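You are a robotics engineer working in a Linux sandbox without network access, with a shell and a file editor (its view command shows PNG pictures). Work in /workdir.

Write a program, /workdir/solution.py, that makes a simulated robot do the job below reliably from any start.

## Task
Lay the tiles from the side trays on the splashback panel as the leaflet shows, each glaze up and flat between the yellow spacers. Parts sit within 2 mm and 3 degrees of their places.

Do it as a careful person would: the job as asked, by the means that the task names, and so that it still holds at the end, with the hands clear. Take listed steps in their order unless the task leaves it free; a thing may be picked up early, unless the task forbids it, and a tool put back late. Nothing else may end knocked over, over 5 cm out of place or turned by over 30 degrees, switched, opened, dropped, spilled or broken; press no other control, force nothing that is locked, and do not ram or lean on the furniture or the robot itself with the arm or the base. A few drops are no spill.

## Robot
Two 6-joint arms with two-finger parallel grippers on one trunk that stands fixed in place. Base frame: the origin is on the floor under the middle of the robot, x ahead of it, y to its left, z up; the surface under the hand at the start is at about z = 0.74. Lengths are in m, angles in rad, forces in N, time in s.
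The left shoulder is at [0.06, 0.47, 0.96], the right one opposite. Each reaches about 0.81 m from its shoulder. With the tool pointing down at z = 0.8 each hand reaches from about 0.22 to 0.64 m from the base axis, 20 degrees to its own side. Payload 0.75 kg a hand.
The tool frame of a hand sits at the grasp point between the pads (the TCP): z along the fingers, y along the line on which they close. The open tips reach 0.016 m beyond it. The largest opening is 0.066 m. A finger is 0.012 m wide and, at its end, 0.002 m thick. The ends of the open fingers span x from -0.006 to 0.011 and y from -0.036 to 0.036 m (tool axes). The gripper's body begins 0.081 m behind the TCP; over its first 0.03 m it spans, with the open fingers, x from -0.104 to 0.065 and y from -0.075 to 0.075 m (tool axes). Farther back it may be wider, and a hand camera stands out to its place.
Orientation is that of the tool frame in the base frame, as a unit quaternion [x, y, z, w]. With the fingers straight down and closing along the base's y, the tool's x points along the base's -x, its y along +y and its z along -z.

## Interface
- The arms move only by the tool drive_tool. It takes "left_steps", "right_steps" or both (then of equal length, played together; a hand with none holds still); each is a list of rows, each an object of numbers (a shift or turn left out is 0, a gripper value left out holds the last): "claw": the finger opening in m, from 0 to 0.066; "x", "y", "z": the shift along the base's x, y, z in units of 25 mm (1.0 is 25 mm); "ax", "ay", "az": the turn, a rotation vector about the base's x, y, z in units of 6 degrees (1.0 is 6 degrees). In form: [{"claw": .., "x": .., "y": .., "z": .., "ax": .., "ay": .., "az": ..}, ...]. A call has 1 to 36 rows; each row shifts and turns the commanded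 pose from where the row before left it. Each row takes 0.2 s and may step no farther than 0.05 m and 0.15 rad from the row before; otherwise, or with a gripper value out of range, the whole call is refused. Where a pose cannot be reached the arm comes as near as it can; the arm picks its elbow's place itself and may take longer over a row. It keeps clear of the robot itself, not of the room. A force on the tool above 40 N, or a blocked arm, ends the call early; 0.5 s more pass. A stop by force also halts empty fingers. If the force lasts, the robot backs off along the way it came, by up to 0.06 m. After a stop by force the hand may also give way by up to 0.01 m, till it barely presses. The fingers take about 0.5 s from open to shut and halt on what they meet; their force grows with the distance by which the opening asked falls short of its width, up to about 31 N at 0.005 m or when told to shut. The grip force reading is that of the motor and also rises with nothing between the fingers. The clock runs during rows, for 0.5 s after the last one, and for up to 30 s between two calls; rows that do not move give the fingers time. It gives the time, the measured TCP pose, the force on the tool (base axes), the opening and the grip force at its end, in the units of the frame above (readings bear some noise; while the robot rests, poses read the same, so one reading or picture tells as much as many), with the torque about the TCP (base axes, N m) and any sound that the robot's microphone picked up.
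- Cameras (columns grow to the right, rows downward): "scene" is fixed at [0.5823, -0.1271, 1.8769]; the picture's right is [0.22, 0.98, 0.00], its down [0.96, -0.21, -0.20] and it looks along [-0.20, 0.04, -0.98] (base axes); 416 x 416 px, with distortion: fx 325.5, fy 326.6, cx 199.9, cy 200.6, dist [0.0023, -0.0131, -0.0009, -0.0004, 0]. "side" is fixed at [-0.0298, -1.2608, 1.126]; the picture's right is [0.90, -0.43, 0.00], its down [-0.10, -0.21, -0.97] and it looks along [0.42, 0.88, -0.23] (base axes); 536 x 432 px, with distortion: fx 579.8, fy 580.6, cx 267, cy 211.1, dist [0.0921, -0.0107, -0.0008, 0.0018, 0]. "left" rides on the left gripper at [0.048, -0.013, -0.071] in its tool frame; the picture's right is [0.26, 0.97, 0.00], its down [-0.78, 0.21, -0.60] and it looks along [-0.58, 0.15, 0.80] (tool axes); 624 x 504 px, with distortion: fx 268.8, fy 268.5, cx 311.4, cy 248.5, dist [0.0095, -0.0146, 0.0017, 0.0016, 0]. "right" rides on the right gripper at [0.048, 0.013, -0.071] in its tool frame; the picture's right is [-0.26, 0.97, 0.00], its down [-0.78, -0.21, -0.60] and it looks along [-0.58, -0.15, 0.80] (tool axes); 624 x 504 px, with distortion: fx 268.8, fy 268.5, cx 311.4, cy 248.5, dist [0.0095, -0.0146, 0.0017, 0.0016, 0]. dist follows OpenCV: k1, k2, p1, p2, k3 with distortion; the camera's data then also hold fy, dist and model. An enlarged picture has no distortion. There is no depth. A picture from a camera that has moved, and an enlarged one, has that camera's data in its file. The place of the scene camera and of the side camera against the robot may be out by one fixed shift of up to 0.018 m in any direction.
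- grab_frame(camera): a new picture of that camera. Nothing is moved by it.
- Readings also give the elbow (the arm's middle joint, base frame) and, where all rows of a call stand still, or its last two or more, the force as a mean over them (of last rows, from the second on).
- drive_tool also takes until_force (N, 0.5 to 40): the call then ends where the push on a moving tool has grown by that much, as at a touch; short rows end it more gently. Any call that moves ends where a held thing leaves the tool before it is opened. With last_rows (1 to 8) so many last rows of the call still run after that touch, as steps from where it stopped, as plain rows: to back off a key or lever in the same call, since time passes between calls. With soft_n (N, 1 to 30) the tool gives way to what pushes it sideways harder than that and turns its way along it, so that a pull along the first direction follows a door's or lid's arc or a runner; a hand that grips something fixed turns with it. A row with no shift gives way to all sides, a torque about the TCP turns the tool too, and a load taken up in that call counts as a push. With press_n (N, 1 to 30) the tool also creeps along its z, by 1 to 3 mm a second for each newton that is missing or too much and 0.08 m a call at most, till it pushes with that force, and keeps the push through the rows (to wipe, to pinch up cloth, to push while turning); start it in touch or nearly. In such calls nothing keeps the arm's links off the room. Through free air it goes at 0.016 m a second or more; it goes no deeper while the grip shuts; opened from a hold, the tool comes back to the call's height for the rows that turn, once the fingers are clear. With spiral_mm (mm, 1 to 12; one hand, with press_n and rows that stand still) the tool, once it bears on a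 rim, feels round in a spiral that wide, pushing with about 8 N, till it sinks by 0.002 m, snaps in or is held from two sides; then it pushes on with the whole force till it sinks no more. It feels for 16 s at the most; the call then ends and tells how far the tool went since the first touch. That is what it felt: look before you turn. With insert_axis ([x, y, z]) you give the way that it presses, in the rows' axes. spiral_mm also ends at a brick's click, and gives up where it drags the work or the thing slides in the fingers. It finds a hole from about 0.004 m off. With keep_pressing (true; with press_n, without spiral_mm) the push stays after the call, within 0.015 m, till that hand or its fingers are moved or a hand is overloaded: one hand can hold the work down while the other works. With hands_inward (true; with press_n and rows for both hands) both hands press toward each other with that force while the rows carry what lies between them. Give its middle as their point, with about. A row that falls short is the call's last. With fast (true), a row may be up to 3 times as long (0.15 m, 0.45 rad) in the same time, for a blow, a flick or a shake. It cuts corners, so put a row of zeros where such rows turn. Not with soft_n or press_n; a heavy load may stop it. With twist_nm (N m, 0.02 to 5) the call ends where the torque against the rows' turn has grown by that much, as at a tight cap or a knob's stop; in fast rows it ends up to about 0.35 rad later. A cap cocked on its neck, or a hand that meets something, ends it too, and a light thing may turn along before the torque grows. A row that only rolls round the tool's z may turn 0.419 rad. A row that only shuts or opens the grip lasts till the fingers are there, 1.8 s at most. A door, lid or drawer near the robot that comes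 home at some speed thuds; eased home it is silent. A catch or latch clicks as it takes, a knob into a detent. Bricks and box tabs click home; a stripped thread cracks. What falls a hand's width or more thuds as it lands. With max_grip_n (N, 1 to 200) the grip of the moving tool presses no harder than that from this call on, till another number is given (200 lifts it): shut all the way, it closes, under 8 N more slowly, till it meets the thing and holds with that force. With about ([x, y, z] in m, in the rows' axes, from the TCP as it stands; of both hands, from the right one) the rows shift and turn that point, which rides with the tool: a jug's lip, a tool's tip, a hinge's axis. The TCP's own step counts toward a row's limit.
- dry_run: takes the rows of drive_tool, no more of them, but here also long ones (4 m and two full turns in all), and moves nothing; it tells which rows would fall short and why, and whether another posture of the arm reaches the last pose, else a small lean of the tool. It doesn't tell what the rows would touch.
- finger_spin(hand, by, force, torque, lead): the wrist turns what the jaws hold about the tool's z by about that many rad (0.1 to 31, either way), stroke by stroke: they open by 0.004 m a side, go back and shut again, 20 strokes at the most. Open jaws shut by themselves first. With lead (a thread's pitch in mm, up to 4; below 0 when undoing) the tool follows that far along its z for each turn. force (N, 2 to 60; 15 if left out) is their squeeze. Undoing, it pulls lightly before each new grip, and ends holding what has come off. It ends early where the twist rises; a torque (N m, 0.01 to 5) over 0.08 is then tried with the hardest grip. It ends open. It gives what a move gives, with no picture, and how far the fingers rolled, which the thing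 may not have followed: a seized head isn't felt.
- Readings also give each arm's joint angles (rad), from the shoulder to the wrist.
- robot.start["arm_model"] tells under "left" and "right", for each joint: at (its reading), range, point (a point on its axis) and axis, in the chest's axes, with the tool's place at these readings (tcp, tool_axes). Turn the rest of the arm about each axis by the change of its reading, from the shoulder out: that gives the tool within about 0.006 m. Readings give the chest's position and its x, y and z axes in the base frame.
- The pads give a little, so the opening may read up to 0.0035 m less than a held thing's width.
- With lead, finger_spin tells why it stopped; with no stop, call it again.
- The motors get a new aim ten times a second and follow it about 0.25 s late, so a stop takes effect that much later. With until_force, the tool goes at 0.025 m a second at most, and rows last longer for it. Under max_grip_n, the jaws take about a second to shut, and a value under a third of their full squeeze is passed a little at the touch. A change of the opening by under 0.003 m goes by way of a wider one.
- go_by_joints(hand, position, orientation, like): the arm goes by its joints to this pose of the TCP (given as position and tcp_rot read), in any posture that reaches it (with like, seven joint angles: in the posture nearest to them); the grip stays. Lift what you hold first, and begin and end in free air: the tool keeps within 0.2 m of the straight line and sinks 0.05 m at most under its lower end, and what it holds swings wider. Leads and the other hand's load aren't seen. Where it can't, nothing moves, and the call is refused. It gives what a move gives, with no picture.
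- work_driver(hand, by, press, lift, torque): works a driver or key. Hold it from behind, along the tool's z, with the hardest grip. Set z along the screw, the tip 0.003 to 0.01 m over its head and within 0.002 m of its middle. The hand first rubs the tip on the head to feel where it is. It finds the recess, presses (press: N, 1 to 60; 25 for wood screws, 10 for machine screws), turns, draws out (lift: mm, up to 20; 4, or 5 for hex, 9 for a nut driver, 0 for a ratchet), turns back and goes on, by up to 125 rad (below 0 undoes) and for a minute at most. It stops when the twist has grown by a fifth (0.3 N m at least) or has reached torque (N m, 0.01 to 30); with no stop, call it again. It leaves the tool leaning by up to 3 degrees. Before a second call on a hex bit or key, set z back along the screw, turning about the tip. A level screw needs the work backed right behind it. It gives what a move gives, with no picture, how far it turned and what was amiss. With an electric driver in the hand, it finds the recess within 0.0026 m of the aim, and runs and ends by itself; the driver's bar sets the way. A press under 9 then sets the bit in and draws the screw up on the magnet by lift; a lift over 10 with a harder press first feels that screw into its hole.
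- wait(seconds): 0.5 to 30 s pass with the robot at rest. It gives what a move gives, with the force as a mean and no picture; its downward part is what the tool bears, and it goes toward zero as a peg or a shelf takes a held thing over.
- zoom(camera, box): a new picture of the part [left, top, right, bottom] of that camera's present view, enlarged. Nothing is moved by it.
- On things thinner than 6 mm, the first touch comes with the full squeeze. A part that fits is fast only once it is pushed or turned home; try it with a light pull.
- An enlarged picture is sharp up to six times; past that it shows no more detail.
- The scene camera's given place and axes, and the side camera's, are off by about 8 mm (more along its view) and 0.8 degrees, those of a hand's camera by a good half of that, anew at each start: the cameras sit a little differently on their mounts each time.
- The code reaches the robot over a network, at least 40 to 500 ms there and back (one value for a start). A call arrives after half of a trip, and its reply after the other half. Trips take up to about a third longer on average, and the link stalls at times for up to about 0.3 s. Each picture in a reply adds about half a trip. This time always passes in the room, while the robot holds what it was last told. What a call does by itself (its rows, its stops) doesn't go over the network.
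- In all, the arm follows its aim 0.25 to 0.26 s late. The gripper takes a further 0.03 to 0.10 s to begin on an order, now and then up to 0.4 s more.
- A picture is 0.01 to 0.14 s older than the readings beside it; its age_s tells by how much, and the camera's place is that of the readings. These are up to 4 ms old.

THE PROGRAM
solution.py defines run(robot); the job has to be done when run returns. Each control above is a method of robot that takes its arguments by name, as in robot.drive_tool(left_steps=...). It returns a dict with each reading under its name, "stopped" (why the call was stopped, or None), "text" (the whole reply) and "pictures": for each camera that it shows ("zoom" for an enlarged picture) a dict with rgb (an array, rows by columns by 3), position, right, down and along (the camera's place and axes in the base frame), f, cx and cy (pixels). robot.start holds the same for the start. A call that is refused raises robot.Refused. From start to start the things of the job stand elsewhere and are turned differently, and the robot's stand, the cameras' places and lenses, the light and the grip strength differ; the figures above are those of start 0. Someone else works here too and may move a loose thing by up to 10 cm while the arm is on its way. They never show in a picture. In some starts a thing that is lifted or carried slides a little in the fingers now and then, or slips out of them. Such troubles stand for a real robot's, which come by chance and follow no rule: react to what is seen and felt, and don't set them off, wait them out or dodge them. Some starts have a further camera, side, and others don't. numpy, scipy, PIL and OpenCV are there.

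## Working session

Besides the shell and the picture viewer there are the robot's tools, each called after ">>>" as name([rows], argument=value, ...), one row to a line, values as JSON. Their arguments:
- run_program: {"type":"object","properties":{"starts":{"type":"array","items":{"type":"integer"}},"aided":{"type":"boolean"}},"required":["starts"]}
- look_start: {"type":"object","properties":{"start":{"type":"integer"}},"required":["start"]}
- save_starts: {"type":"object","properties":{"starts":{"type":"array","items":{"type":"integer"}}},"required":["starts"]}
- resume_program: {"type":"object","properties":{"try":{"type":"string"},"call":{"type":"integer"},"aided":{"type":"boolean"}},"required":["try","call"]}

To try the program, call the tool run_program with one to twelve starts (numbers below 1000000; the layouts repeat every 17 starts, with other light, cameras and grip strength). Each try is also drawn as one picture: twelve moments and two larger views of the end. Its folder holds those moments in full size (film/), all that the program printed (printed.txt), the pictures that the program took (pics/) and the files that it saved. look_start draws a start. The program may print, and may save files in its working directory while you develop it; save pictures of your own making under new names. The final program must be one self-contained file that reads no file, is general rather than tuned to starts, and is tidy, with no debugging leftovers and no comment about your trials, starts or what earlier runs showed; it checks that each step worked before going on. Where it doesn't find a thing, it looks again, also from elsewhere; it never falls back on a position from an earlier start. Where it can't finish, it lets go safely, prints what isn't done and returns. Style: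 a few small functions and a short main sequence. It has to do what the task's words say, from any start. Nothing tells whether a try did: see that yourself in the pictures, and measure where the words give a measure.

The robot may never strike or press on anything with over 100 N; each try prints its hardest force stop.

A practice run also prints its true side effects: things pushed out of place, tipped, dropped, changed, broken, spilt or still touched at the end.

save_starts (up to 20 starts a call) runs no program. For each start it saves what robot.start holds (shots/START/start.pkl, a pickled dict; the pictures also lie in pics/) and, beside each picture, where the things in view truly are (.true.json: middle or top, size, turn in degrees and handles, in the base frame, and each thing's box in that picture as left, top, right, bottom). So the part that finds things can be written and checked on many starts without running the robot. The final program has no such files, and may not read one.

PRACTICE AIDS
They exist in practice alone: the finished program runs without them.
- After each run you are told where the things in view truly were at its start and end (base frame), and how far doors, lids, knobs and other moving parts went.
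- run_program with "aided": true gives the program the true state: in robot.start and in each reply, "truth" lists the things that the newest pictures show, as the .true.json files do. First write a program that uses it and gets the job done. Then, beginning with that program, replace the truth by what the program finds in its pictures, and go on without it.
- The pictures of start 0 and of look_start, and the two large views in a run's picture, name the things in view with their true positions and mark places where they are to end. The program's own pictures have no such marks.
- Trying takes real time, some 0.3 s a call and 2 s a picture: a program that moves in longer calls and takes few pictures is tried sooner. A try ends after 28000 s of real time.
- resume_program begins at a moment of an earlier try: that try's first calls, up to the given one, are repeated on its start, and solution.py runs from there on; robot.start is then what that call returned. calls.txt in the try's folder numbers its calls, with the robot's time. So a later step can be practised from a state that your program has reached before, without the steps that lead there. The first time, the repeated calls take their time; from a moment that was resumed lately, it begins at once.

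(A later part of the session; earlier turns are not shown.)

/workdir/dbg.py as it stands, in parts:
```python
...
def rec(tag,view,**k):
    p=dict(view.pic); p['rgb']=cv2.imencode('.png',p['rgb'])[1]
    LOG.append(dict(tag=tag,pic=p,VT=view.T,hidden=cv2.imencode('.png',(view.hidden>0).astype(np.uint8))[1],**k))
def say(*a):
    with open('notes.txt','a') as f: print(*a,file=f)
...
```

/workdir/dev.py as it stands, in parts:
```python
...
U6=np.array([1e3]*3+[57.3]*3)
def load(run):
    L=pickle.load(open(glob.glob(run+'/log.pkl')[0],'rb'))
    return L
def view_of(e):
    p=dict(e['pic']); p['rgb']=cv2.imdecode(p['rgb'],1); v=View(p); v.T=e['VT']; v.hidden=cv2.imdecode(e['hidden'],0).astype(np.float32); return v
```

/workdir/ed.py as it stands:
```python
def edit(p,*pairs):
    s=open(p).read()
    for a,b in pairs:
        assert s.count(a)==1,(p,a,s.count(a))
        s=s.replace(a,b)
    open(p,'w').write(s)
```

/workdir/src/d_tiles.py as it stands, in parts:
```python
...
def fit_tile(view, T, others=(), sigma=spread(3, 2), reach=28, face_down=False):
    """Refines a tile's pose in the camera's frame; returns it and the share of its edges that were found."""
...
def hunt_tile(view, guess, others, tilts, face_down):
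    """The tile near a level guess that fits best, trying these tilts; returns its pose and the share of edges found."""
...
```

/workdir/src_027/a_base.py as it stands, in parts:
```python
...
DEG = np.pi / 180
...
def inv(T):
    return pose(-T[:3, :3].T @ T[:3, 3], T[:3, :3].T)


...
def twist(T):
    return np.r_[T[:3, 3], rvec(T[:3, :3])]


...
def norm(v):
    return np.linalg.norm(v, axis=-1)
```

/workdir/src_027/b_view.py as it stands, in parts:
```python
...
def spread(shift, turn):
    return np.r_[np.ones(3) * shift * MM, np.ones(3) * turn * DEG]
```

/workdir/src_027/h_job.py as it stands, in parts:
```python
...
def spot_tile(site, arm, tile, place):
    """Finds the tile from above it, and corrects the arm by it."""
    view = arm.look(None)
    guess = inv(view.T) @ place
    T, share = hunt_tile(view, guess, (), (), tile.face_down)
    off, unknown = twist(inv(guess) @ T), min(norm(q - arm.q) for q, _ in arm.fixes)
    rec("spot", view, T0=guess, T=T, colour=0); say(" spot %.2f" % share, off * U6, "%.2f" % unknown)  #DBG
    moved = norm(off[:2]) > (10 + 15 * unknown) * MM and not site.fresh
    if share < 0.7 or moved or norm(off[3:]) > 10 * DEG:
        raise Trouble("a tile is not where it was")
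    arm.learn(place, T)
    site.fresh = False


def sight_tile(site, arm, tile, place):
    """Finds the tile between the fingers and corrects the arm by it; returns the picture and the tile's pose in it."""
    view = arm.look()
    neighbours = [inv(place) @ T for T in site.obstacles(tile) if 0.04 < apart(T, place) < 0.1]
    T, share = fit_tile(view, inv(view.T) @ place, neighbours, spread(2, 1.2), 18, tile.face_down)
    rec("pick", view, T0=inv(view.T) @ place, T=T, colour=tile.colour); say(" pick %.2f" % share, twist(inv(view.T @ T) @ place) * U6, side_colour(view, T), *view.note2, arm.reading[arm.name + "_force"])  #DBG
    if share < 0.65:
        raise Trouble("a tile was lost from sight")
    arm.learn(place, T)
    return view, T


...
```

View /workdir/v/a.png

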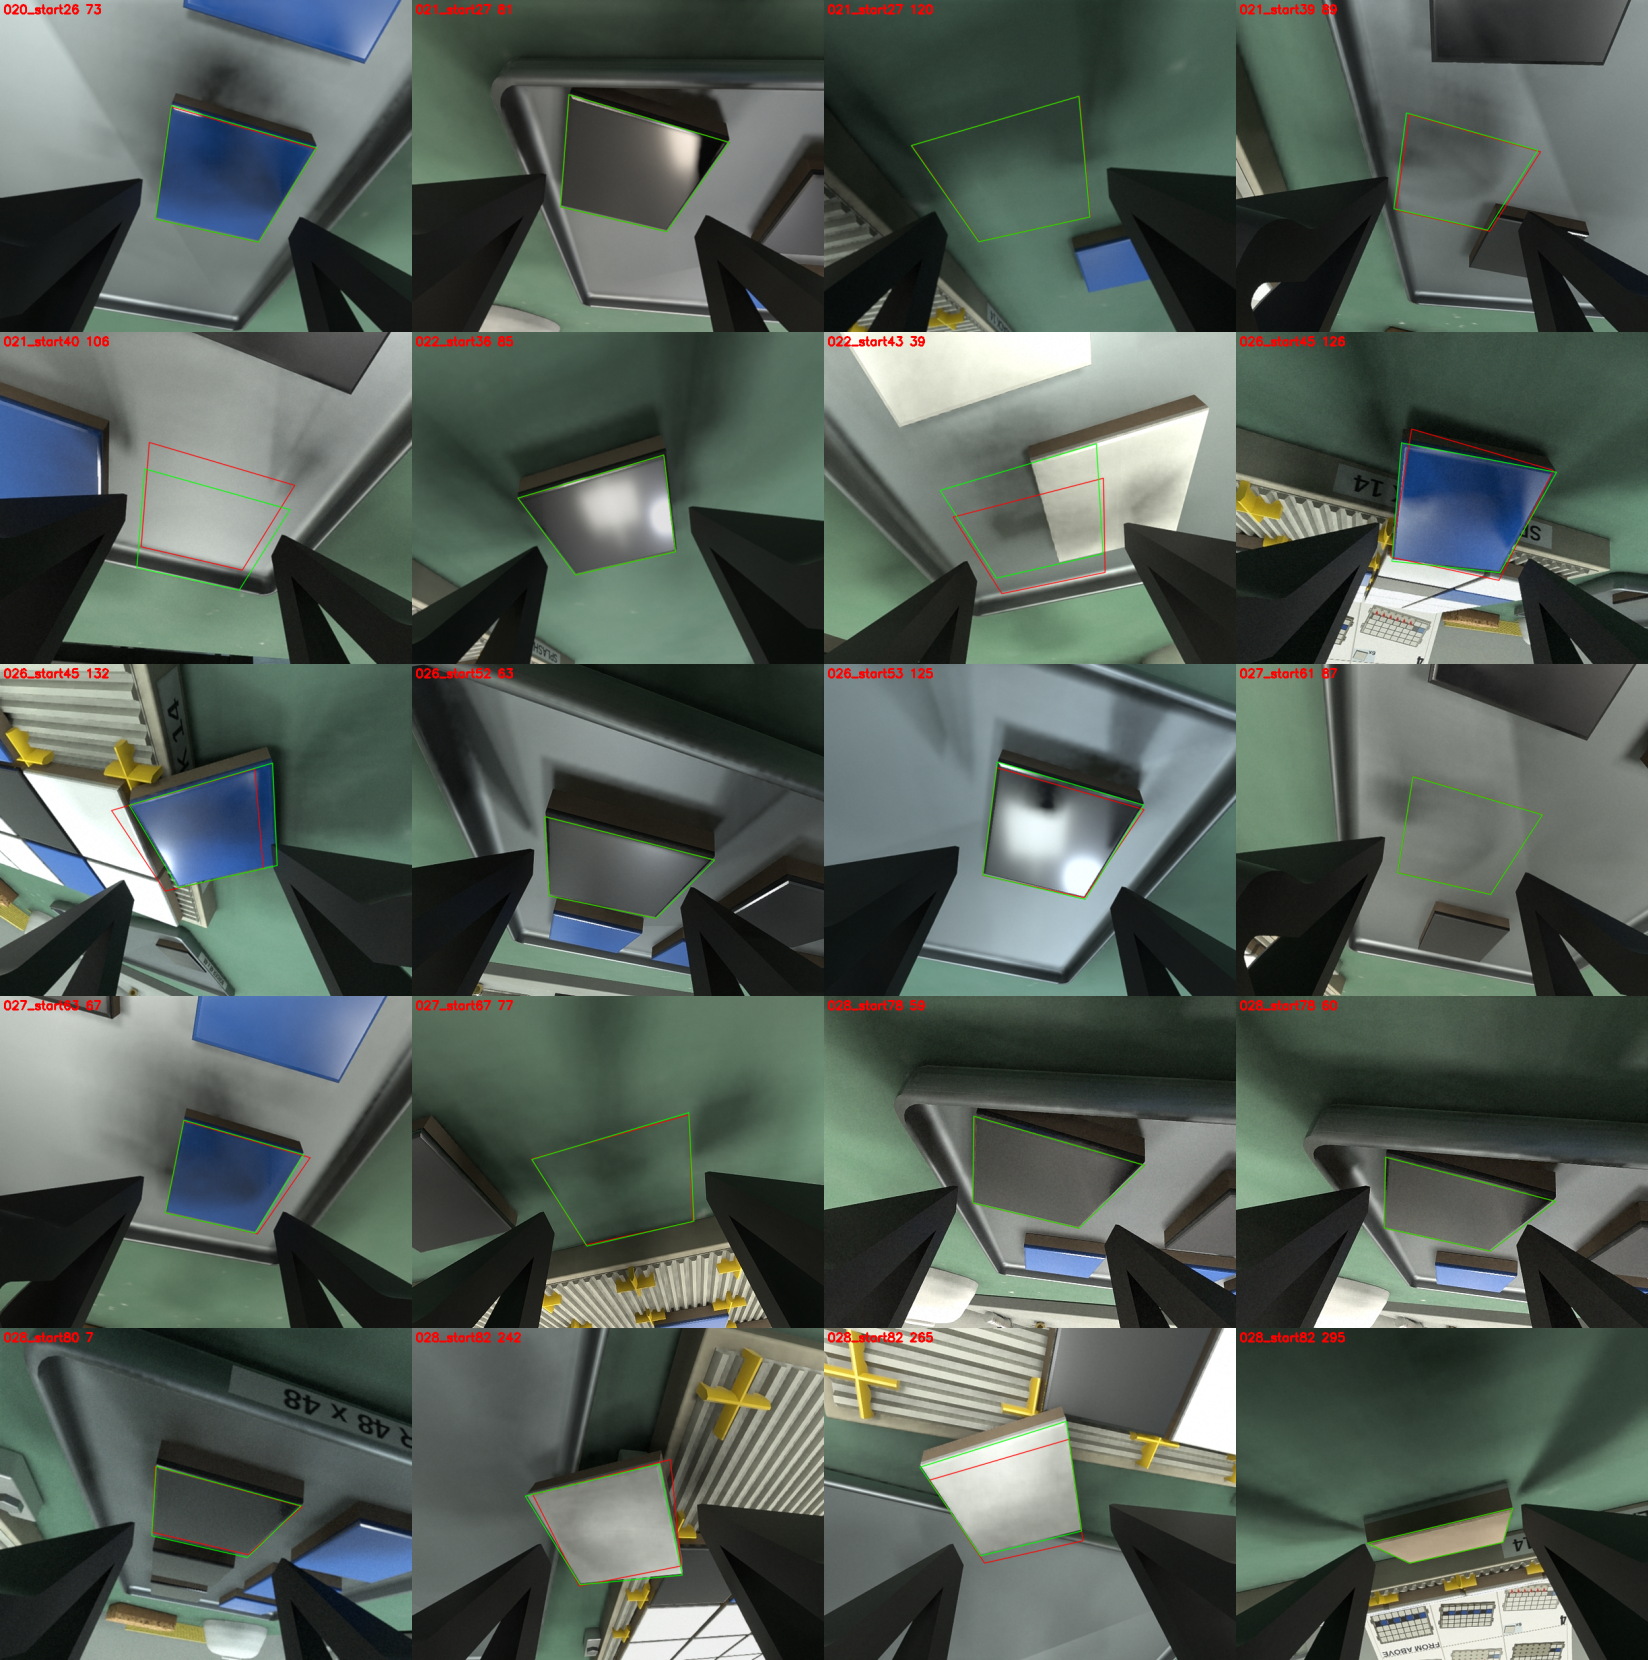

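```bash
cd /workdir && python3 - <<'EOF'
from ed import edit
edit('src/h_job.py',
('''    T, share = fit_tile(view, inv(view.T) @ place, neighbours, spread(2, 1.2), 18, tile.face_down)
    rec("pick"''','''    guess = inv(view.T) @ place
    T, share = fit_tile(view, guess, neighbours, spread(2, 1.2), 18, tile.face_down)
    if share < 0.75:
        farther, better = fit_tile(view, guess, neighbours, spread(4, 4), 40, tile.face_down)
        say(" wide %.2f %.2f" % (share, better), twist(inv(guess) @ farther) * U6)  #DBG
        if better > 0.9 and norm(twist(inv(guess) @ farther)[3:]) < 7 * DEG:
            T, share = farther, better
    rec("pick"'''))
EOF
./mk.sh && cat > t41.py <<'EOF'
from dev import *
E,P=pickle.load(open('/tmp/ex.pkl','rb'))
tl=(12*DEG,26*DEG,42*DEG)
for r,i,s,e in [x for x in E if x[2]<.9]:
    v=view_of(e); fd=e['colour']=='bare'
    t0=time.time(); T1,s1=hunt_tile(v,e['T0'],(),tl,fd)
    print(r,i,e['colour'],'%.2f %.2f %.1fs'%(s,s1,time.time()-t0),np.round(twist(inv(e['T0'])@T1)*U6))
EOF
python3 t41.py
```

```text
020_start22 45 white 0.78 0.79 1.8s [ 4.  2.  3.  1. -6.  2.]
020_start22 72 white 0.73 0.73 1.7s [ 1.  1. -4.  0.  0.  1.]
020_start22 176 white 0.77 0.67 1.9s [-2.  1.  2.  9. -1.  1.]
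021_start30 139 black 0.71 0.72 1.7s [ 7.  5. -6. -1. -3. -1.]
022_start47 18 white 0.77 0.91 1.4s [ -0.   2.   5.   1. -23.   3.]
022_start47 117 black 0.46 0.95 1.6s [  8.  -6.   3.  -0. -13.   1.]
022_start47 121 black 0.88 0.95 1.7s [12.  6.  4. 17.  3.  1.]
026_start45 124 blue 0.76 1.00 1.6s [  6.  -1.   8.  -7. -30. -10.]
026_start54 87 blue 0.89 0.89 1.7s [-3. -1. -1.  0.  3.  1.]
026_start54 125 bare 0.80 0.80 1.7s [-1.  1. -5. -1.  0.  0.]
027_start66 198 white 0.87 0.88 1.6s [ 0. -0.  0. -0. -0.  0.]
028_start73 141 black 0.78 0.78 1.6s [  7.   2.   3.  -2. -14.   1.]
028_start79 131 bare 0.78 0.78 1.7s [ 2.  5. -4. -1.  1.  0.]
028_start82 39 white 0.80 0.81 1.9s [  4.   6.   5.   1. -14.  -4.]
028_start82 218 white 0.68 0.84 1.8s [  6.   5.  16.   9. -11.  -4.]
028_start82 225 white 0.62 1.00 1.6s [-0.  4. 17. 11. 14. -3.]
028_start82 232 white 0.70 0.86 1.9s [ 5.  5. 17.  9. -9. -4.]
028_start82 240 white 0.76 0.97 1.6s [ 15.  -3.  19.  13. -11.  -4.]
028_start82 249 white 0.56 1.00 1.6s [ 15.  -1.  19.  14. -12.  -5.]
028_start82 256 white 0.62 1.00 1.7s [ 1.  9. 17. 12. 16. -3.]
028_start82 263 white 0.77 1.00 1.8s [ 15.  -3.  19.  14. -11.  -4.]
028_start82 272 white 0.87 1.00 1.8s [ 15.   0.  18.  14. -11.  -4.]
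028_start82 288 bare 0.78 0.79 1.8s [-1. -3. -6.  0. -1. -2.]
```

>>> run_program(starts=[84,85,86,87,88,89,90,91,92,93,94,95])

```text
start 84: the program ran to its end; ended at 1070 s after 561 calls; force stops 0; side effects: none; picture: runs/029_start84/film.png
truly, at the start (base frame, m): small black tile middle [0.623, 0.389, 0.749], turned -73.0 degrees; small black tile middle [0.553, 0.37, 0.749], turned -74.0 degrees; small black tile middle [0.483, 0.35, 0.749], turned -75.0 degrees; small blue tile middle [0.603, 0.458, 0.749], turned -77.0 degrees; small blue tile middle [0.533, 0.439, 0.749], turned -75.0 degrees; small blue tile middle [0.466, 0.419, 0.749], turned -74.0 degrees; small white tile middle [0.644, -0.508, 0.749], turned -125.0 degrees; small white tile middle [0.582, -0.473, 0.749], turned -111.0 degrees; small white tile middle [0.516, -0.448, 0.749], turned -113.0 degrees; small white tile middle [0.449, -0.421, 0.749], turned -114.0 degrees; small white tile middle [0.675, -0.431, 0.749], turned -108.0 degrees; small white tile middle [0.607, -0.405, 0.749], turned -112.0 degrees; small white tile middle [0.542, -0.38, 0.749], turned -109.0 degrees; small white tile middle [0.474, -0.355, 0.749], turned -113.0 degrees; small white tile middle [0.699, -0.366, 0.749], turned -110.0 degrees; small white tile middle [0.633, -0.34, 0.749], turned -110.0 degrees
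truly, at the end (base frame, m): small black tile middle [0.496, -0.037, 0.766], turned -90.0 degrees; small black tile middle [0.495, 0.065, 0.766], turned -90.0 degrees; small black tile middle [0.495, -0.141, 0.766], turned 0.0 degrees; small blue tile middle [0.496, 0.014, 0.766], turned -1.0 degrees; small blue tile middle [0.495, -0.088, 0.766], turned -90.0 degrees; small blue tile middle [0.496, 0.117, 0.766], turned -90.0 degrees; small white tile middle [0.547, -0.088, 0.766], turned -90.0 degrees; small white tile middle [0.444, 0.014, 0.766], turned -90.0 degrees; small white tile middle [0.445, -0.088, 0.766], turned -90.0 degrees; small white tile middle [0.444, -0.141, 0.766], turned -90.0 degrees; small white tile middle [0.547, -0.037, 0.766], turned -90.0 degrees; small white tile middle [0.547, 0.117, 0.766], turned -90.0 degrees; small white tile middle [0.444, 0.065, 0.766], turned -90.0 degrees; small white tile middle [0.444, 0.117, 0.766], turned -90.0 degrees; small white tile middle [0.547, 0.014, 0.766], turned -90.0 degrees; small white tile middle [0.547, 0.065, 0.766], turned -90.0 degrees
(2, 3) stopped in row 8 (right hand): the held thing left
(1, 2) stopped in row 22 (left hand): the held thing left
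(1, 0) stopped in row 4 (left hand): the held thing left 
laid 18

start 85: the program ran to its end; ended at 1116 s after 563 calls; force stops 2, the hardest at 40 N; side effects: none; picture: runs/029_start85/film.png
truly, at the start (base frame, m): small black tile middle [0.517, 0.326, 0.749], turned -76.0 degrees; small black tile middle [0.446, 0.31, 0.749], turned -77.0 degrees; small black tile middle [0.376, 0.293, 0.749], turned -77.0 degrees; small blue tile middle [0.5, 0.395, 0.749], turned -80.0 degrees; small blue tile middle [0.43, 0.379, 0.749], turned -78.0 degrees; small blue tile middle [0.361, 0.363, 0.749], turned -76.0 degrees; small white tile middle [0.621, -0.478, 0.749], turned -77.0 degrees; small white tile middle [0.55, -0.495, 0.749], turned -77.0 degrees; small white tile middle [0.482, -0.512, 0.749], turned -79.0 degrees; small white tile middle [0.411, -0.528, 0.749], turned -79.0 degrees; small white tile middle [0.603, -0.408, 0.749], turned -74.0 degrees; small white tile middle [0.532, -0.425, 0.749], turned -77.0 degrees; small white tile middle [0.465, -0.442, 0.749], turned -75.0 degrees; small white tile middle [0.395, -0.459, 0.749], turned -78.0 degrees; small white tile middle [0.586, -0.34, 0.749], turned -76.0 degrees; small white tile middle [0.517, -0.357, 0.749], turned -75.0 degrees
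truly, at the end (base frame, m): small black tile middle [0.496, 0.015, 0.766], turned -90.0 degrees; small black tile middle [0.496, -0.087, 0.766], turned -90.0 degrees; small black tile middle [0.495, -0.191, 0.766], turned -90.0 degrees; small blue tile middle [0.496, -0.035, 0.766], turned -90.0 degrees; small blue tile middle [0.495, 0.067, 0.766], turned -90.0 degrees; small blue tile middle [0.496, -0.138, 0.766], turned -90.0 degrees; small white tile middle [0.547, 0.015, 0.766], turned 0.0 degrees; small white tile middle [0.547, -0.087, 0.766], turned -90.0 degrees; small white tile middle [0.444, 0.015, 0.766], turned 0.0 degrees; small white tile middle [0.444, -0.087, 0.766], turned -90.0 degrees; small white tile middle [0.547, -0.035, 0.766], turned 0.0 degrees; small white tile middle [0.547, -0.138, 0.766], turned -90.0 degrees; small white tile middle [0.444, -0.035, 0.766], turned -90.0 degrees; small white tile middle [0.444, -0.138, 0.766], turned 0.0 degrees; small white tile middle [0.547, 0.067, 0.766], turned -90.0 degrees; small white tile middle [0.546, -0.191, 0.766], turned -90.0 degrees
(2, 2) stopped in row 11 (right hand): the held thing lef
(0, 4) stopped in row 3 (right hand): the force on the to
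laid 18

start 86: the program ran to its end; ended at 901 s after 507 calls; force stops 0; side effects: none; picture: runs/029_start86/film.png
truly, at the start (base frame, m): small black tile middle [0.49, 0.291, 0.749], turned -96.0 degrees; small black tile middle [0.417, 0.301, 0.749], turned -97.0 degrees; small black tile middle [0.346, 0.31, 0.749], turned -98.0 degrees; small blue tile middle [0.498, 0.362, 0.749], turned -100.0 degrees; small blue tile middle [0.426, 0.372, 0.749], turned -98.0 degrees; small blue tile middle [0.357, 0.381, 0.749], turned -97.0 degrees; small white tile middle [0.667, -0.528, 0.749], turned -10.0 degrees; small white tile middle [0.602, -0.511, 0.749], turned -100.0 degrees; small white tile middle [0.533, -0.5, 0.749], turned -101.0 degrees; small white tile middle [0.461, -0.488, 0.749], turned -102.0 degrees; small white tile middle [0.684, -0.451, 0.749], turned -96.0 degrees; small white tile middle [0.613, -0.44, 0.749], turned -100.0 degrees; small white tile middle [0.544, -0.429, 0.749], turned -97.0 degrees; small white tile middle [0.473, -0.417, 0.749], turned -101.0 degrees; small white tile middle [0.695, -0.382, 0.749], turned -98.0 degrees; small white tile middle [0.625, -0.37, 0.749], turned -98.0 degrees
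truly, at the end (base frame, m): small black tile middle [0.496, 0.015, 0.766], turned -180.0 degrees; small black tile middle [0.496, -0.087, 0.766], turned -90.0 degrees; small black tile middle [0.495, -0.191, 0.766], turned -90.0 degrees; small blue tile middle [0.496, -0.035, 0.766], turned -180.0 degrees; small blue tile middle [0.495, 0.067, 0.766], turned -90.0 degrees; small blue tile middle [0.496, -0.138, 0.766], turned 180.0 degrees; small white tile middle [0.547, 0.067, 0.766], turned 0.0 degrees; small white tile middle [0.547, -0.191, 0.766], turned -90.0 degrees; small white tile middle [0.444, 0.068, 0.766], turned -90.0 degrees; small white tile middle [0.444, -0.191, 0.766], turned -90.0 degrees; small white tile middle [0.547, -0.035, 0.766], turned -90.0 degrees; small white tile middle [0.547, -0.138, 0.766], turned -90.0 degrees; small white tile middle [0.444, -0.035, 0.766], turned -90.0 degrees; small white tile middle [0.444, -0.138, 0.766], turned -90.0 degrees; small white tile middle [0.547, 0.015, 0.766], turned -90.0 degrees; small white tile middle [0.547, -0.087, 0.766], turned -90.0 degrees
(1, 4) stopped in row 15 (left hand): the held thing left
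(1, 4) a tile was lost from sight
(1, 0) stopped in row 4 (left hand): the held thing left 
laid 18

start 87: the program ran to its end; ended at 1033 s after 559 calls; force stops 0; side effects: none; picture: runs/029_start87/film.png
truly, at the start (base frame, m): small black tile middle [0.54, 0.361, 0.749], turned -103.0 degrees; small black tile middle [0.469, 0.379, 0.749], turned -104.0 degrees; small black tile middle [0.399, 0.397, 0.749], turned -105.0 degrees; small blue tile middle [0.556, 0.43, 0.749], turned -107.0 degrees; small blue tile middle [0.487, 0.448, 0.749], turned -105.0 degrees; small blue tile middle [0.418, 0.465, 0.749], turned -103.0 degrees; small white tile middle [0.675, -0.423, 0.749], turned -74.0 degrees; small white tile middle [0.605, -0.444, 0.749], turned -74.0 degrees; small white tile middle [0.538, -0.464, 0.749], turned -76.0 degrees; small white tile middle [0.468, -0.484, 0.749], turned -76.0 degrees; small white tile middle [0.653, -0.354, 0.749], turned -71.0 degrees; small white tile middle [0.584, -0.375, 0.749], turned -74.0 degrees; small white tile middle [0.517, -0.395, 0.749], turned -72.0 degrees; small white tile middle [0.448, -0.416, 0.749], turned -75.0 degrees; small white tile middle [0.633, -0.288, 0.749], turned -73.0 degrees; small white tile middle [0.568, -0.293, 0.749], turned 26.0 degrees
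truly, at the end (base frame, m): small black tile middle [0.496, -0.037, 0.766], turned -90.0 degrees; small black tile middle [0.495, 0.065, 0.766], turned -90.0 degrees; small black tile middle [0.496, -0.141, 0.766], turned -180.0 degrees; small blue tile middle [0.496, 0.014, 0.766], turned -90.0 degrees; small blue tile middle [0.495, -0.088, 0.766], turned -90.0 degrees; small blue tile middle [0.495, 0.117, 0.766], turned -90.0 degrees; small white tile middle [0.547, 0.014, 0.766], turned -90.0 degrees; small white tile middle [0.547, -0.141, 0.766], turned -90.0 degrees; small white tile middle [0.444, -0.037, 0.766], turned -90.0 degrees; small white tile middle [0.444, 0.065, 0.766], turned -90.0 degrees; small white tile middle [0.547, -0.088, 0.766], turned -90.0 degrees; small white tile middle [0.547, 0.117, 0.766], turned -90.0 degrees; small white tile middle [0.444, 0.014, 0.766], turned 0.0 degrees; small white tile middle [0.444, -0.14, 0.766], turned -90.0 degrees; small white tile middle [0.547, 0.065, 0.766], turned -90.0 degrees; small white tile middle [0.547, -0.036, 0.766], turned 90.0 degrees
(1, 1) stopped in row 10 (left hand): the held thing left
(0, 1) stopped in row 9 (right hand): the held thing left
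laid 18

start 88: the program ran to its end; ended at 983 s after 498 calls; force stops 0; side effects: none; picture: runs/029_start88/film.png
truly, at the start (base frame, m): small black tile middle [0.576, 0.302, 0.749], turned -88.0 degrees; small black tile middle [0.504, 0.3, 0.749], turned -89.0 degrees; small black tile middle [0.431, 0.299, 0.749], turned -89.0 degrees; small blue tile middle [0.574, 0.373, 0.749], turned -92.0 degrees; small blue tile middle [0.502, 0.372, 0.749], turned -90.0 degrees; small blue tile middle [0.431, 0.37, 0.749], turned -88.0 degrees; small white tile middle [0.553, -0.533, 0.749], turned -109.0 degrees; small white tile middle [0.484, -0.51, 0.749], turned -109.0 degrees; small white tile middle [0.417, -0.488, 0.749], turned -111.0 degrees; small white tile middle [0.348, -0.465, 0.749], turned -111.0 degrees; small white tile middle [0.574, -0.464, 0.749], turned -106.0 degrees; small white tile middle [0.506, -0.442, 0.749], turned -109.0 degrees; small white tile middle [0.439, -0.419, 0.749], turned -107.0 degrees; small white tile middle [0.371, -0.397, 0.749], turned -110.0 degrees; small white tile middle [0.613, -0.391, 0.749], turned 81.0 degrees; small white tile middle [0.529, -0.375, 0.749], turned -107.0 degrees
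truly, at the end (base frame, m): small black tile middle [0.496, 0.015, 0.766], turned -90.0 degrees; small black tile middle [0.496, -0.087, 0.766], turned -90.0 degrees; small black tile middle [0.496, -0.191, 0.766], turned -90.0 degrees; small blue tile middle [0.496, -0.035, 0.766], turned -90.0 degrees; small blue tile middle [0.495, 0.067, 0.766], turned -90.0 degrees; small blue tile middle [0.496, -0.138, 0.766], turned -90.0 degrees; small white tile middle [0.547, -0.087, 0.766], turned -90.0 degrees; small white tile middle [0.547, -0.19, 0.766], turned -90.0 degrees; small white tile middle [0.444, -0.138, 0.766], turned 180.0 degrees; small white tile middle [0.444, -0.191, 0.766], turned -180.0 degrees; small white tile middle [0.547, 0.067, 0.766], turned -90.0 degrees; small white tile middle [0.547, -0.138, 0.766], turned -90.0 degrees; small white tile middle [0.444, -0.035, 0.766], turned -90.0 degrees; small white tile middle [0.444, -0.087, 0.766], turned -90.0 degrees; small white tile middle [0.547, 0.015, 0.766], turned 90.0 degrees; small white tile middle [0.547, -0.035, 0.766], turned -90.0 degrees
laid 18

start 89: the program ran to its end; ended at 955 s after 543 calls; force stops 0; side effects: none; picture: runs/029_start89/film.png
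truly, at the start (base frame, m): small black tile middle [0.572, 0.373, 0.749], turned -61.0 degrees; small black tile middle [0.508, 0.34, 0.749], turned -62.0 degrees; small black tile middle [0.444, 0.307, 0.749], turned -63.0 degrees; small blue tile middle [0.538, 0.436, 0.749], turned -65.0 degrees; small blue tile middle [0.474, 0.403, 0.749], turned -63.0 degrees; small blue tile middle [0.412, 0.37, 0.749], turned -62.0 degrees; small white tile middle [0.756, -0.466, 0.749], turned -90.0 degrees; small white tile middle [0.683, -0.467, 0.749], turned -90.0 degrees; small white tile middle [0.612, -0.469, 0.749], turned -91.0 degrees; small white tile middle [0.54, -0.469, 0.749], turned -92.0 degrees; small white tile middle [0.753, -0.394, 0.749], turned -86.0 degrees; small white tile middle [0.681, -0.396, 0.749], turned -90.0 degrees; small white tile middle [0.611, -0.397, 0.749], turned -87.0 degrees; small white tile middle [0.539, -0.398, 0.749], turned -91.0 degrees; small white tile middle [0.752, -0.325, 0.749], turned -88.0 degrees; small white tile middle [0.681, -0.325, 0.749], turned -88.0 degrees
truly, at the end (base frame, m): small black tile middle [0.496, 0.015, 0.766], turned -90.0 degrees; small black tile middle [0.496, -0.087, 0.766], turned -90.0 degrees; small black tile middle [0.496, -0.19, 0.766], turned -90.0 degrees; small blue tile middle [0.496, -0.035, 0.766], turned -90.0 degrees; small blue tile middle [0.495, 0.068, 0.766], turned -90.0 degrees; small blue tile middle [0.496, -0.138, 0.766], turned -90.0 degrees; small white tile middle [0.547, 0.015, 0.766], turned -90.0 degrees; small white tile middle [0.548, -0.086, 0.766], turned -90.0 degrees; small white tile middle [0.444, -0.035, 0.766], turned -90.0 degrees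; small white tile middle [0.445, -0.138, 0.766], turned -90.0 degrees; small white tile middle [0.547, -0.035, 0.766], turned -90.0 degrees; small white tile middle [0.547, 0.068, 0.766], turned -90.0 degrees; small white tile middle [0.444, 0.015, 0.766], turned -90.0 degrees; small white tile middle [0.444, -0.087, 0.766], turned -90.0 degrees; small white tile middle [0.444, -0.191, 0.766], turned -90.0 degrees; small white tile middle [0.547, -0.138, 0.766], turned -90.0 degrees
(2, 5) a tile was lost from sight
laid 18

start 90: the program ran to its end; ended at 947 s after 483 calls; force stops 0; side effects: none; picture: runs/029_start90/film.png
truly, at the start (base frame, m): small black tile middle [0.613, 0.326, 0.749], turned -75.0 degrees; small black tile middle [0.541, 0.295, 0.749], turned 89.0 degrees; small black tile middle [0.472, 0.292, 0.749], turned -77.0 degrees; small blue tile middle [0.596, 0.395, 0.749], turned -79.0 degrees; small blue tile middle [0.526, 0.379, 0.749], turned -77.0 degrees; small blue tile middle [0.441, 0.365, 0.749], turned -100.0 degrees; small white tile middle [0.713, -0.47, 0.749], turned -83.0 degrees; small white tile middle [0.641, -0.48, 0.749], turned -83.0 degrees; small white tile middle [0.571, -0.491, 0.749], turned -84.0 degrees; small white tile middle [0.499, -0.5, 0.749], turned -85.0 degrees; small white tile middle [0.702, -0.399, 0.749], turned -79.0 degrees; small white tile middle [0.63, -0.41, 0.749], turned -83.0 degrees; small white tile middle [0.561, -0.419, 0.749], turned -80.0 degrees; small white tile middle [0.49, -0.429, 0.749], turned -84.0 degrees; small white tile middle [0.692, -0.33, 0.749], turned -81.0 degrees; small white tile middle [0.621, -0.34, 0.749], turned -81.0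 degrees
truly, at the end (base frame, m): small black tile middle [0.496, 0.016, 0.766], turned -90.0 degrees; small black tile middle [0.496, -0.087, 0.766], turned 90.0 degrees; small black tile middle [0.496, -0.191, 0.766], turned -90.0 degrees; small blue tile middle [0.495, 0.067, 0.766], turned -90.0 degrees; small blue tile middle [0.495, -0.035, 0.766], turned -90.0 degrees; small blue tile middle [0.496, -0.138, 0.766], turned -90.0 degrees; small white tile middle [0.547, 0.016, 0.766], turned -90.0 degrees; small white tile middle [0.547, 0.067, 0.766], turned -90.0 degrees; small white tile middle [0.444, 0.016, 0.766], turned -90.0 degrees; small white tile middle [0.444, -0.087, 0.766], turned -90.0 degrees; small white tile middle [0.547, -0.087, 0.766], turned -90.0 degrees; small white tile middle [0.547, -0.138, 0.766], turned -90.0 degrees; small white tile middle [0.445, -0.035, 0.766], turned -90.0 degrees; small white tile middle [0.444, -0.191, 0.766], turned -90.0 degrees; small white tile middle [0.547, -0.035, 0.766], turned -90.0 degrees; small white tile middle [0.547, -0.191, 0.766], turned -90.0 degrees
laid 18

start 91: the program ran to its end; ended at 1038 s after 526 calls; force stops 0; side effects: none; picture: runs/029_start91/film.png
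truly, at the start (base frame, m): small black tile middle [0.536, 0.349, 0.749], turned -103.0 degrees; small black tile middle [0.467, 0.352, 0.749], turned -19.0 degrees; small black tile middle [0.395, 0.384, 0.749], turned -104.0 degrees; small blue tile middle [0.552, 0.418, 0.749], turned -107.0 degrees; small blue tile middle [0.482, 0.436, 0.749], turned -105.0 degrees; small blue tile middle [0.414, 0.453, 0.749], turned -103.0 degrees; small white tile middle [0.669, -0.404, 0.749], turned -76.0 degrees; small white tile middle [0.598, -0.421, 0.749], turned -77.0 degrees; small white tile middle [0.53, -0.439, 0.749], turned -78.0 degrees; small white tile middle [0.459, -0.456, 0.749], turned -79.0 degrees; small white tile middle [0.65, -0.334, 0.749], turned -73.0 degrees; small white tile middle [0.58, -0.352, 0.749], turned -77.0 degrees; small white tile middle [0.512, -0.369, 0.749], turned -74.0 degrees; small white tile middle [0.442, -0.387, 0.749], turned -78.0 degrees; small white tile middle [0.633, -0.267, 0.749], turned -75.0 degrees; small white tile middle [0.563, -0.284, 0.749], turned -75.0 degrees
truly, at the end (base frame, m): small black tile middle [0.496, -0.037, 0.766], turned -90.0 degrees; small black tile middle [0.496, 0.065, 0.766], turned 0.0 degrees; small black tile middle [0.495, -0.14, 0.766], turned -180.0 degrees; small blue tile middle [0.496, 0.014, 0.766], turned 180.0 degrees; small blue tile middle [0.496, -0.088, 0.766], turned -90.0 degrees; small blue tile middle [0.495, 0.117, 0.766], turned 180.0 degrees; small white tile middle [0.547, 0.014, 0.766], turned -90.0 degrees; small white tile middle [0.547, -0.088, 0.766], turned -90.0 degrees; small white tile middle [0.445, 0.014, 0.766], turned 0.0 degrees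; small white tile middle [0.444, -0.088, 0.766], turned -89.0 degrees; small white tile middle [0.547, 0.065, 0.766], turned -90.0 degrees; small white tile middle [0.547, 0.118, 0.766], turned -90.0 degrees; small white tile middle [0.444, 0.065, 0.766], turned -90.0 degrees; small white tile middle [0.444, -0.141, 0.766], turned -90.0 degrees; small white tile middle [0.547, -0.037, 0.766], turned -90.0 degrees; small white tile middle [0.547, -0.141, 0.766], turned -90.0 degrees
laid 18

start 92: the program ran to its end; ended at 2385 s after 1353 calls; force stops 0; side effects: none; picture: runs/029_start92/film.png
truly, at the start (base frame, m): small black tile middle [0.526, 0.317, 0.749], turned -60.0 degrees; small black tile middle [0.462, 0.282, 0.749], turned -61.0 degrees; small black tile middle [0.399, 0.248, 0.749], turned -62.0 degrees; small blue tile middle [0.495, 0.396, 0.749], turned -25.0 degrees; small blue tile middle [0.433, 0.355, 0.749], turned -60.0 degrees; small blue tile middle [0.366, 0.311, 0.749], turned -61.0 degrees; small white tile middle [0.69, -0.511, 0.749], turned -70.0 degrees; small white tile middle [0.628, -0.55, 0.749], turned 152.0 degrees; small white tile middle [0.556, -0.56, 0.749], turned -72.0 degrees; small white tile middle [0.487, -0.584, 0.749], turned -73.0 degrees; small white tile middle [0.664, -0.444, 0.749], turned -67.0 degrees; small white tile middle [0.596, -0.469, 0.749], turned -71.0 degrees; small white tile middle [0.531, -0.492, 0.749], turned -68.0 degrees; small white tile middle [0.463, -0.517, 0.749], turned -72.0 degrees; small white tile middle [0.654, -0.362, 0.749], turned -155.0 degrees; small white tile middle [0.573, -0.402, 0.749], turned -69.0 degrees
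truly, at the end (base frame, m): small black tile middle [0.496, -0.034, 0.766], turned -90.0 degrees; small black tile middle [0.495, -0.137, 0.766], turned -90.0 degrees; small black tile middle [0.39, 0.053, 0.764], turned 45.0 degrees; small blue tile middle [0.495, 0.017, 0.766], turned -90.0 degrees; small blue tile middle [0.495, -0.085, 0.766], turned -90.0 degrees; small blue tile middle [0.495, -0.189, 0.766], turned -90.0 degrees; small white tile middle [0.547, -0.035, 0.766], turned -180.0 degrees; small white tile middle [0.547, 0.018, 0.766], turned 180.0 degrees; small white tile middle [0.444, 0.018, 0.766], turned 180.0 degrees; small white tile middle [0.547, -0.241, 0.766], turned -90.0 degrees; small white tile middle [0.444, -0.188, 0.766], turned -90.0 degrees; small white tile middle [0.547, -0.085, 0.766], turned -90.0 degrees; small white tile middle [0.547, -0.188, 0.766], turned -90.0 degrees; small white tile middle [0.444, -0.085, 0.766], turned -90.0 degrees; small white tile middle [0.445, -0.241, 0.766], turned -180.0 degrees; small white tile middle [0.547, -0.137, 0.766], turned -90.0 degrees
(2, 4) stopped in row 16 (right hand): the held thing lef
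(2, 4) a tile is not where it was
(2, 3) stopped in row 7 (right hand): the held thing left
(2, 1) stopped in row 16 (right hand): the held thing lef
(2, 1) a tile is not where it was
(1, 1) stopped in row 6 (left hand): the held thing left 
(1, 0) stopped in row 4 (left hand): the held thing left 
(1, 0) stopped in row 14 (left hand): the held thing left
(1, 0) no black tile can be brought to its place
(1, 0) no black tile can be brought to its place
(1, 0) no black tile can be brought to its place
(1, 0) no black tile can be brought to its place
(1, 0) no black tile can be brought to its place
(0, 0) a tile is not where it was
(1, 0) no black tile can be brought to its place
(1, 0) no black tile can be brought to its place
(1, 0) no black tile can be brought to its place
(1, 0) no black tile can be brought to its place
(1, 0) no black tile can be brought to its place
(1, 0) no black tile can be brought to its place
(1, 0) no black tile can be brought to its place
(1, 0) no black tile can be brought to its place
(1, 0) no black tile can be brought to its place
(1, 0) no black tile can be brought to its place
(1, 0) no black tile can be brought to its place
(1, 0) no black tile can be brought to its place
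(1, 0) no black tile can be brought to its place
(1, 0) no black tile can be brought to its place
Not done: the black tile of row 1, column 0.
laid 17

start 93: the program ran to its end; ended at 1077 s after 520 calls; force stops 0; side effects: none; picture: runs/029_start93/film.png
truly, at the start (base frame, m): small black tile middle [0.61, 0.374, 0.749], turned -66.0 degrees; small black tile middle [0.543, 0.346, 0.749], turned -67.0 degrees; small black tile middle [0.466, 0.306, 0.749], turned -97.0 degrees; small blue tile middle [0.582, 0.439, 0.749], turned -70.0 degrees; small blue tile middle [0.515, 0.412, 0.749], turned -68.0 degrees; small blue tile middle [0.45, 0.385, 0.749], turned -67.0 degrees; small white tile middle [0.592, -0.46, 0.749], turned -68.0 degrees; small white tile middle [0.524, -0.488, 0.749], turned -68.0 degrees; small white tile middle [0.46, -0.516, 0.749], turned -70.0 degrees; small white tile middle [0.392, -0.543, 0.749], turned -70.0 degrees; small white tile middle [0.563, -0.394, 0.749], turned -65.0 degrees; small white tile middle [0.496, -0.422, 0.749], turned -69.0 degrees; small white tile middle [0.432, -0.449, 0.749], turned -66.0 degrees; small white tile middle [0.365, -0.477, 0.749], turned -69.0 degrees; small white tile middle [0.536, -0.33, 0.749], turned -67.0 degrees; small white tile middle [0.47, -0.357, 0.749], turned -66.0 degrees
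truly, at the end (base frame, m): small black tile middle [0.495, 0.015, 0.766], turned -90.0 degrees; small black tile middle [0.496, -0.087, 0.766], turned -90.0 degrees; small black tile middle [0.495, -0.191, 0.766], turned -90.0 degrees; small blue tile middle [0.496, -0.035, 0.766], turned -90.0 degrees; small blue tile middle [0.495, 0.067, 0.766], turned -90.0 degrees; small blue tile middle [0.496, -0.138, 0.766], turned -90.0 degrees; small white tile middle [0.548, -0.035, 0.766], turned 0.0 degrees; small white tile middle [0.547, 0.067, 0.766], turned -90.0 degrees; small white tile middle [0.444, -0.035, 0.766], turned -89.0 degrees; small white tile middle [0.444, 0.067, 0.766], turned 1.0 degrees; small white tile middle [0.547, 0.015, 0.766], turned -90.0 degrees; small white tile middle [0.547, -0.138, 0.766], turned -90.0 degrees; small white tile middle [0.444, 0.015, 0.766], turned 0.0 degrees; small white tile middle [0.444, -0.138, 0.766], turned 0.0 degrees; small white tile middle [0.547, -0.088, 0.766], turned -89.0 degrees; small white tile middle [0.547, -0.191, 0.766], turned -90.0 degrees
laid 18

start 94: the program ran to its end; ended at 1050 s after 493 calls; force stops 0; side effects: none; picture: runs/029_start94/film.png
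truly, at the start (base frame, m): small black tile middle [0.507, 0.331, 0.749], turned 94.0 degrees; small black tile middle [0.431, 0.33, 0.749], turned -80.0 degrees; small black tile middle [0.359, 0.318, 0.749], turned -81.0 degrees; small blue tile middle [0.486, 0.423, 0.749], turned 133.0 degrees; small blue tile middle [0.419, 0.401, 0.749], turned -81.0 degrees; small blue tile middle [0.349, 0.389, 0.749], turned -80.0 degrees; small white tile middle [0.636, -0.53, 0.749], turned -104.0 degrees; small white tile middle [0.565, -0.512, 0.749], turned -105.0 degrees; small white tile middle [0.497, -0.496, 0.749], turned -106.0 degrees; small white tile middle [0.426, -0.477, 0.749], turned -107.0 degrees; small white tile middle [0.652, -0.46, 0.749], turned -101.0 degrees; small white tile middle [0.581, -0.443, 0.749], turned -105.0 degrees; small white tile middle [0.514, -0.426, 0.749], turned -102.0 degrees; small white tile middle [0.444, -0.408, 0.749], turned -106.0 degrees; small white tile middle [0.669, -0.392, 0.749], turned -103.0 degrees; small white tile middle [0.608, -0.364, 0.749], turned 82.0 degrees
truly, at the end (base frame, m): small black tile middle [0.496, -0.087, 0.766], turned 90.0 degrees; small black tile middle [0.496, 0.015, 0.766], turned -90.0 degrees; small black tile middle [0.495, -0.191, 0.766], turned -90.0 degrees; small blue tile middle [0.496, -0.035, 0.766], turned 180.0 degrees; small blue tile middle [0.495, 0.068, 0.766], turned -90.0 degrees; small blue tile middle [0.496, -0.138, 0.766], turned 0.0 degrees; small white tile middle [0.547, 0.068, 0.766], turned -90.0 degrees; small white tile middle [0.546, -0.191, 0.766], turned -90.0 degrees; small white tile middle [0.444, 0.067, 0.766], turned -90.0 degrees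; small white tile middle [0.444, -0.191, 0.766], turned -90.0 degrees; small white tile middle [0.547, -0.035, 0.766], turned -90.0 degrees; small white tile middle [0.547, -0.138, 0.766], turned -90.0 degrees; small white tile middle [0.445, -0.035, 0.766], turned -90.0 degrees; small white tile middle [0.444, -0.138, 0.766], turned -90.0 degrees; small white tile middle [0.547, 0.015, 0.766], turned -90.0 degrees; small white tile middle [0.547, -0.087, 0.766], turned 90.0 degrees
(2, 3) a tile was lost from sight
laid 18

start 95: the program ran to its end; ended at 958 s after 498 calls; force stops 0; side effects: none; picture: runs/029_start95/film.png
truly, at the start (base frame, m): small black tile middle [0.565, 0.294, 0.749], turned -34.0 degrees; small black tile middle [0.492, 0.338, 0.749], turned -108.0 degrees; small black tile middle [0.423, 0.36, 0.749], turned -109.0 degrees; small blue tile middle [0.582, 0.383, 0.749], turned -111.0 degrees; small blue tile middle [0.514, 0.406, 0.749], turned -109.0 degrees; small blue tile middle [0.447, 0.427, 0.749], turned -107.0 degrees; small white tile middle [0.582, -0.479, 0.749], turned -87.0 degrees; small white tile middle [0.509, -0.484, 0.749], turned -87.0 degrees; small white tile middle [0.439, -0.489, 0.749], turned -88.0 degrees; small white tile middle [0.367, -0.493, 0.749], turned -89.0 degrees; small white tile middle [0.576, -0.407, 0.749], turned -83.0 degrees; small white tile middle [0.503, -0.413, 0.749], turned -87.0 degrees; small white tile middle [0.434, -0.417, 0.749], turned -84.0 degrees; small white tile middle [0.362, -0.422, 0.749], turned -88.0 degrees; small white tile middle [0.585, -0.328, 0.749], turned 144.0 degrees; small white tile middle [0.5, -0.342, 0.749], turned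 -85.0 degrees
truly, at the end (base frame, m): small black tile middle [0.495, 0.015, 0.766], turned -90.0 degrees; small black tile middle [0.495, -0.087, 0.766], turned -90.0 degrees; small black tile middle [0.495, -0.191, 0.766], turned -180.0 degrees; small blue tile middle [0.496, -0.035, 0.766], turned -90.0 degrees; small blue tile middle [0.495, 0.068, 0.766], turned -90.0 degrees; small blue tile middle [0.496, -0.138, 0.766], turned -90.0 degrees; small white tile middle [0.547, -0.035, 0.766], turned 0.0 degrees; small white tile middle [0.547, -0.086, 0.766], turned -90.0 degrees; small white tile middle [0.444, 0.067, 0.766], turned 180.0 degrees; small white tile middle [0.444, -0.139, 0.766], turned 180.0 degrees; small white tile middle [0.547, 0.067, 0.766], turned -90.0 degrees; small white tile middle [0.547, -0.191, 0.766], turned -90.0 degrees; small white tile middle [0.444, -0.035, 0.766], turned 0.0 degrees; small white tile middle [0.444, -0.19, 0.766], turned -180.0 degrees; small white tile middle [0.547, 0.015, 0.766], turned -180.0 degrees; small white tile middle [0.547, -0.138, 0.766], turned -90.0 degrees
laid 18
```

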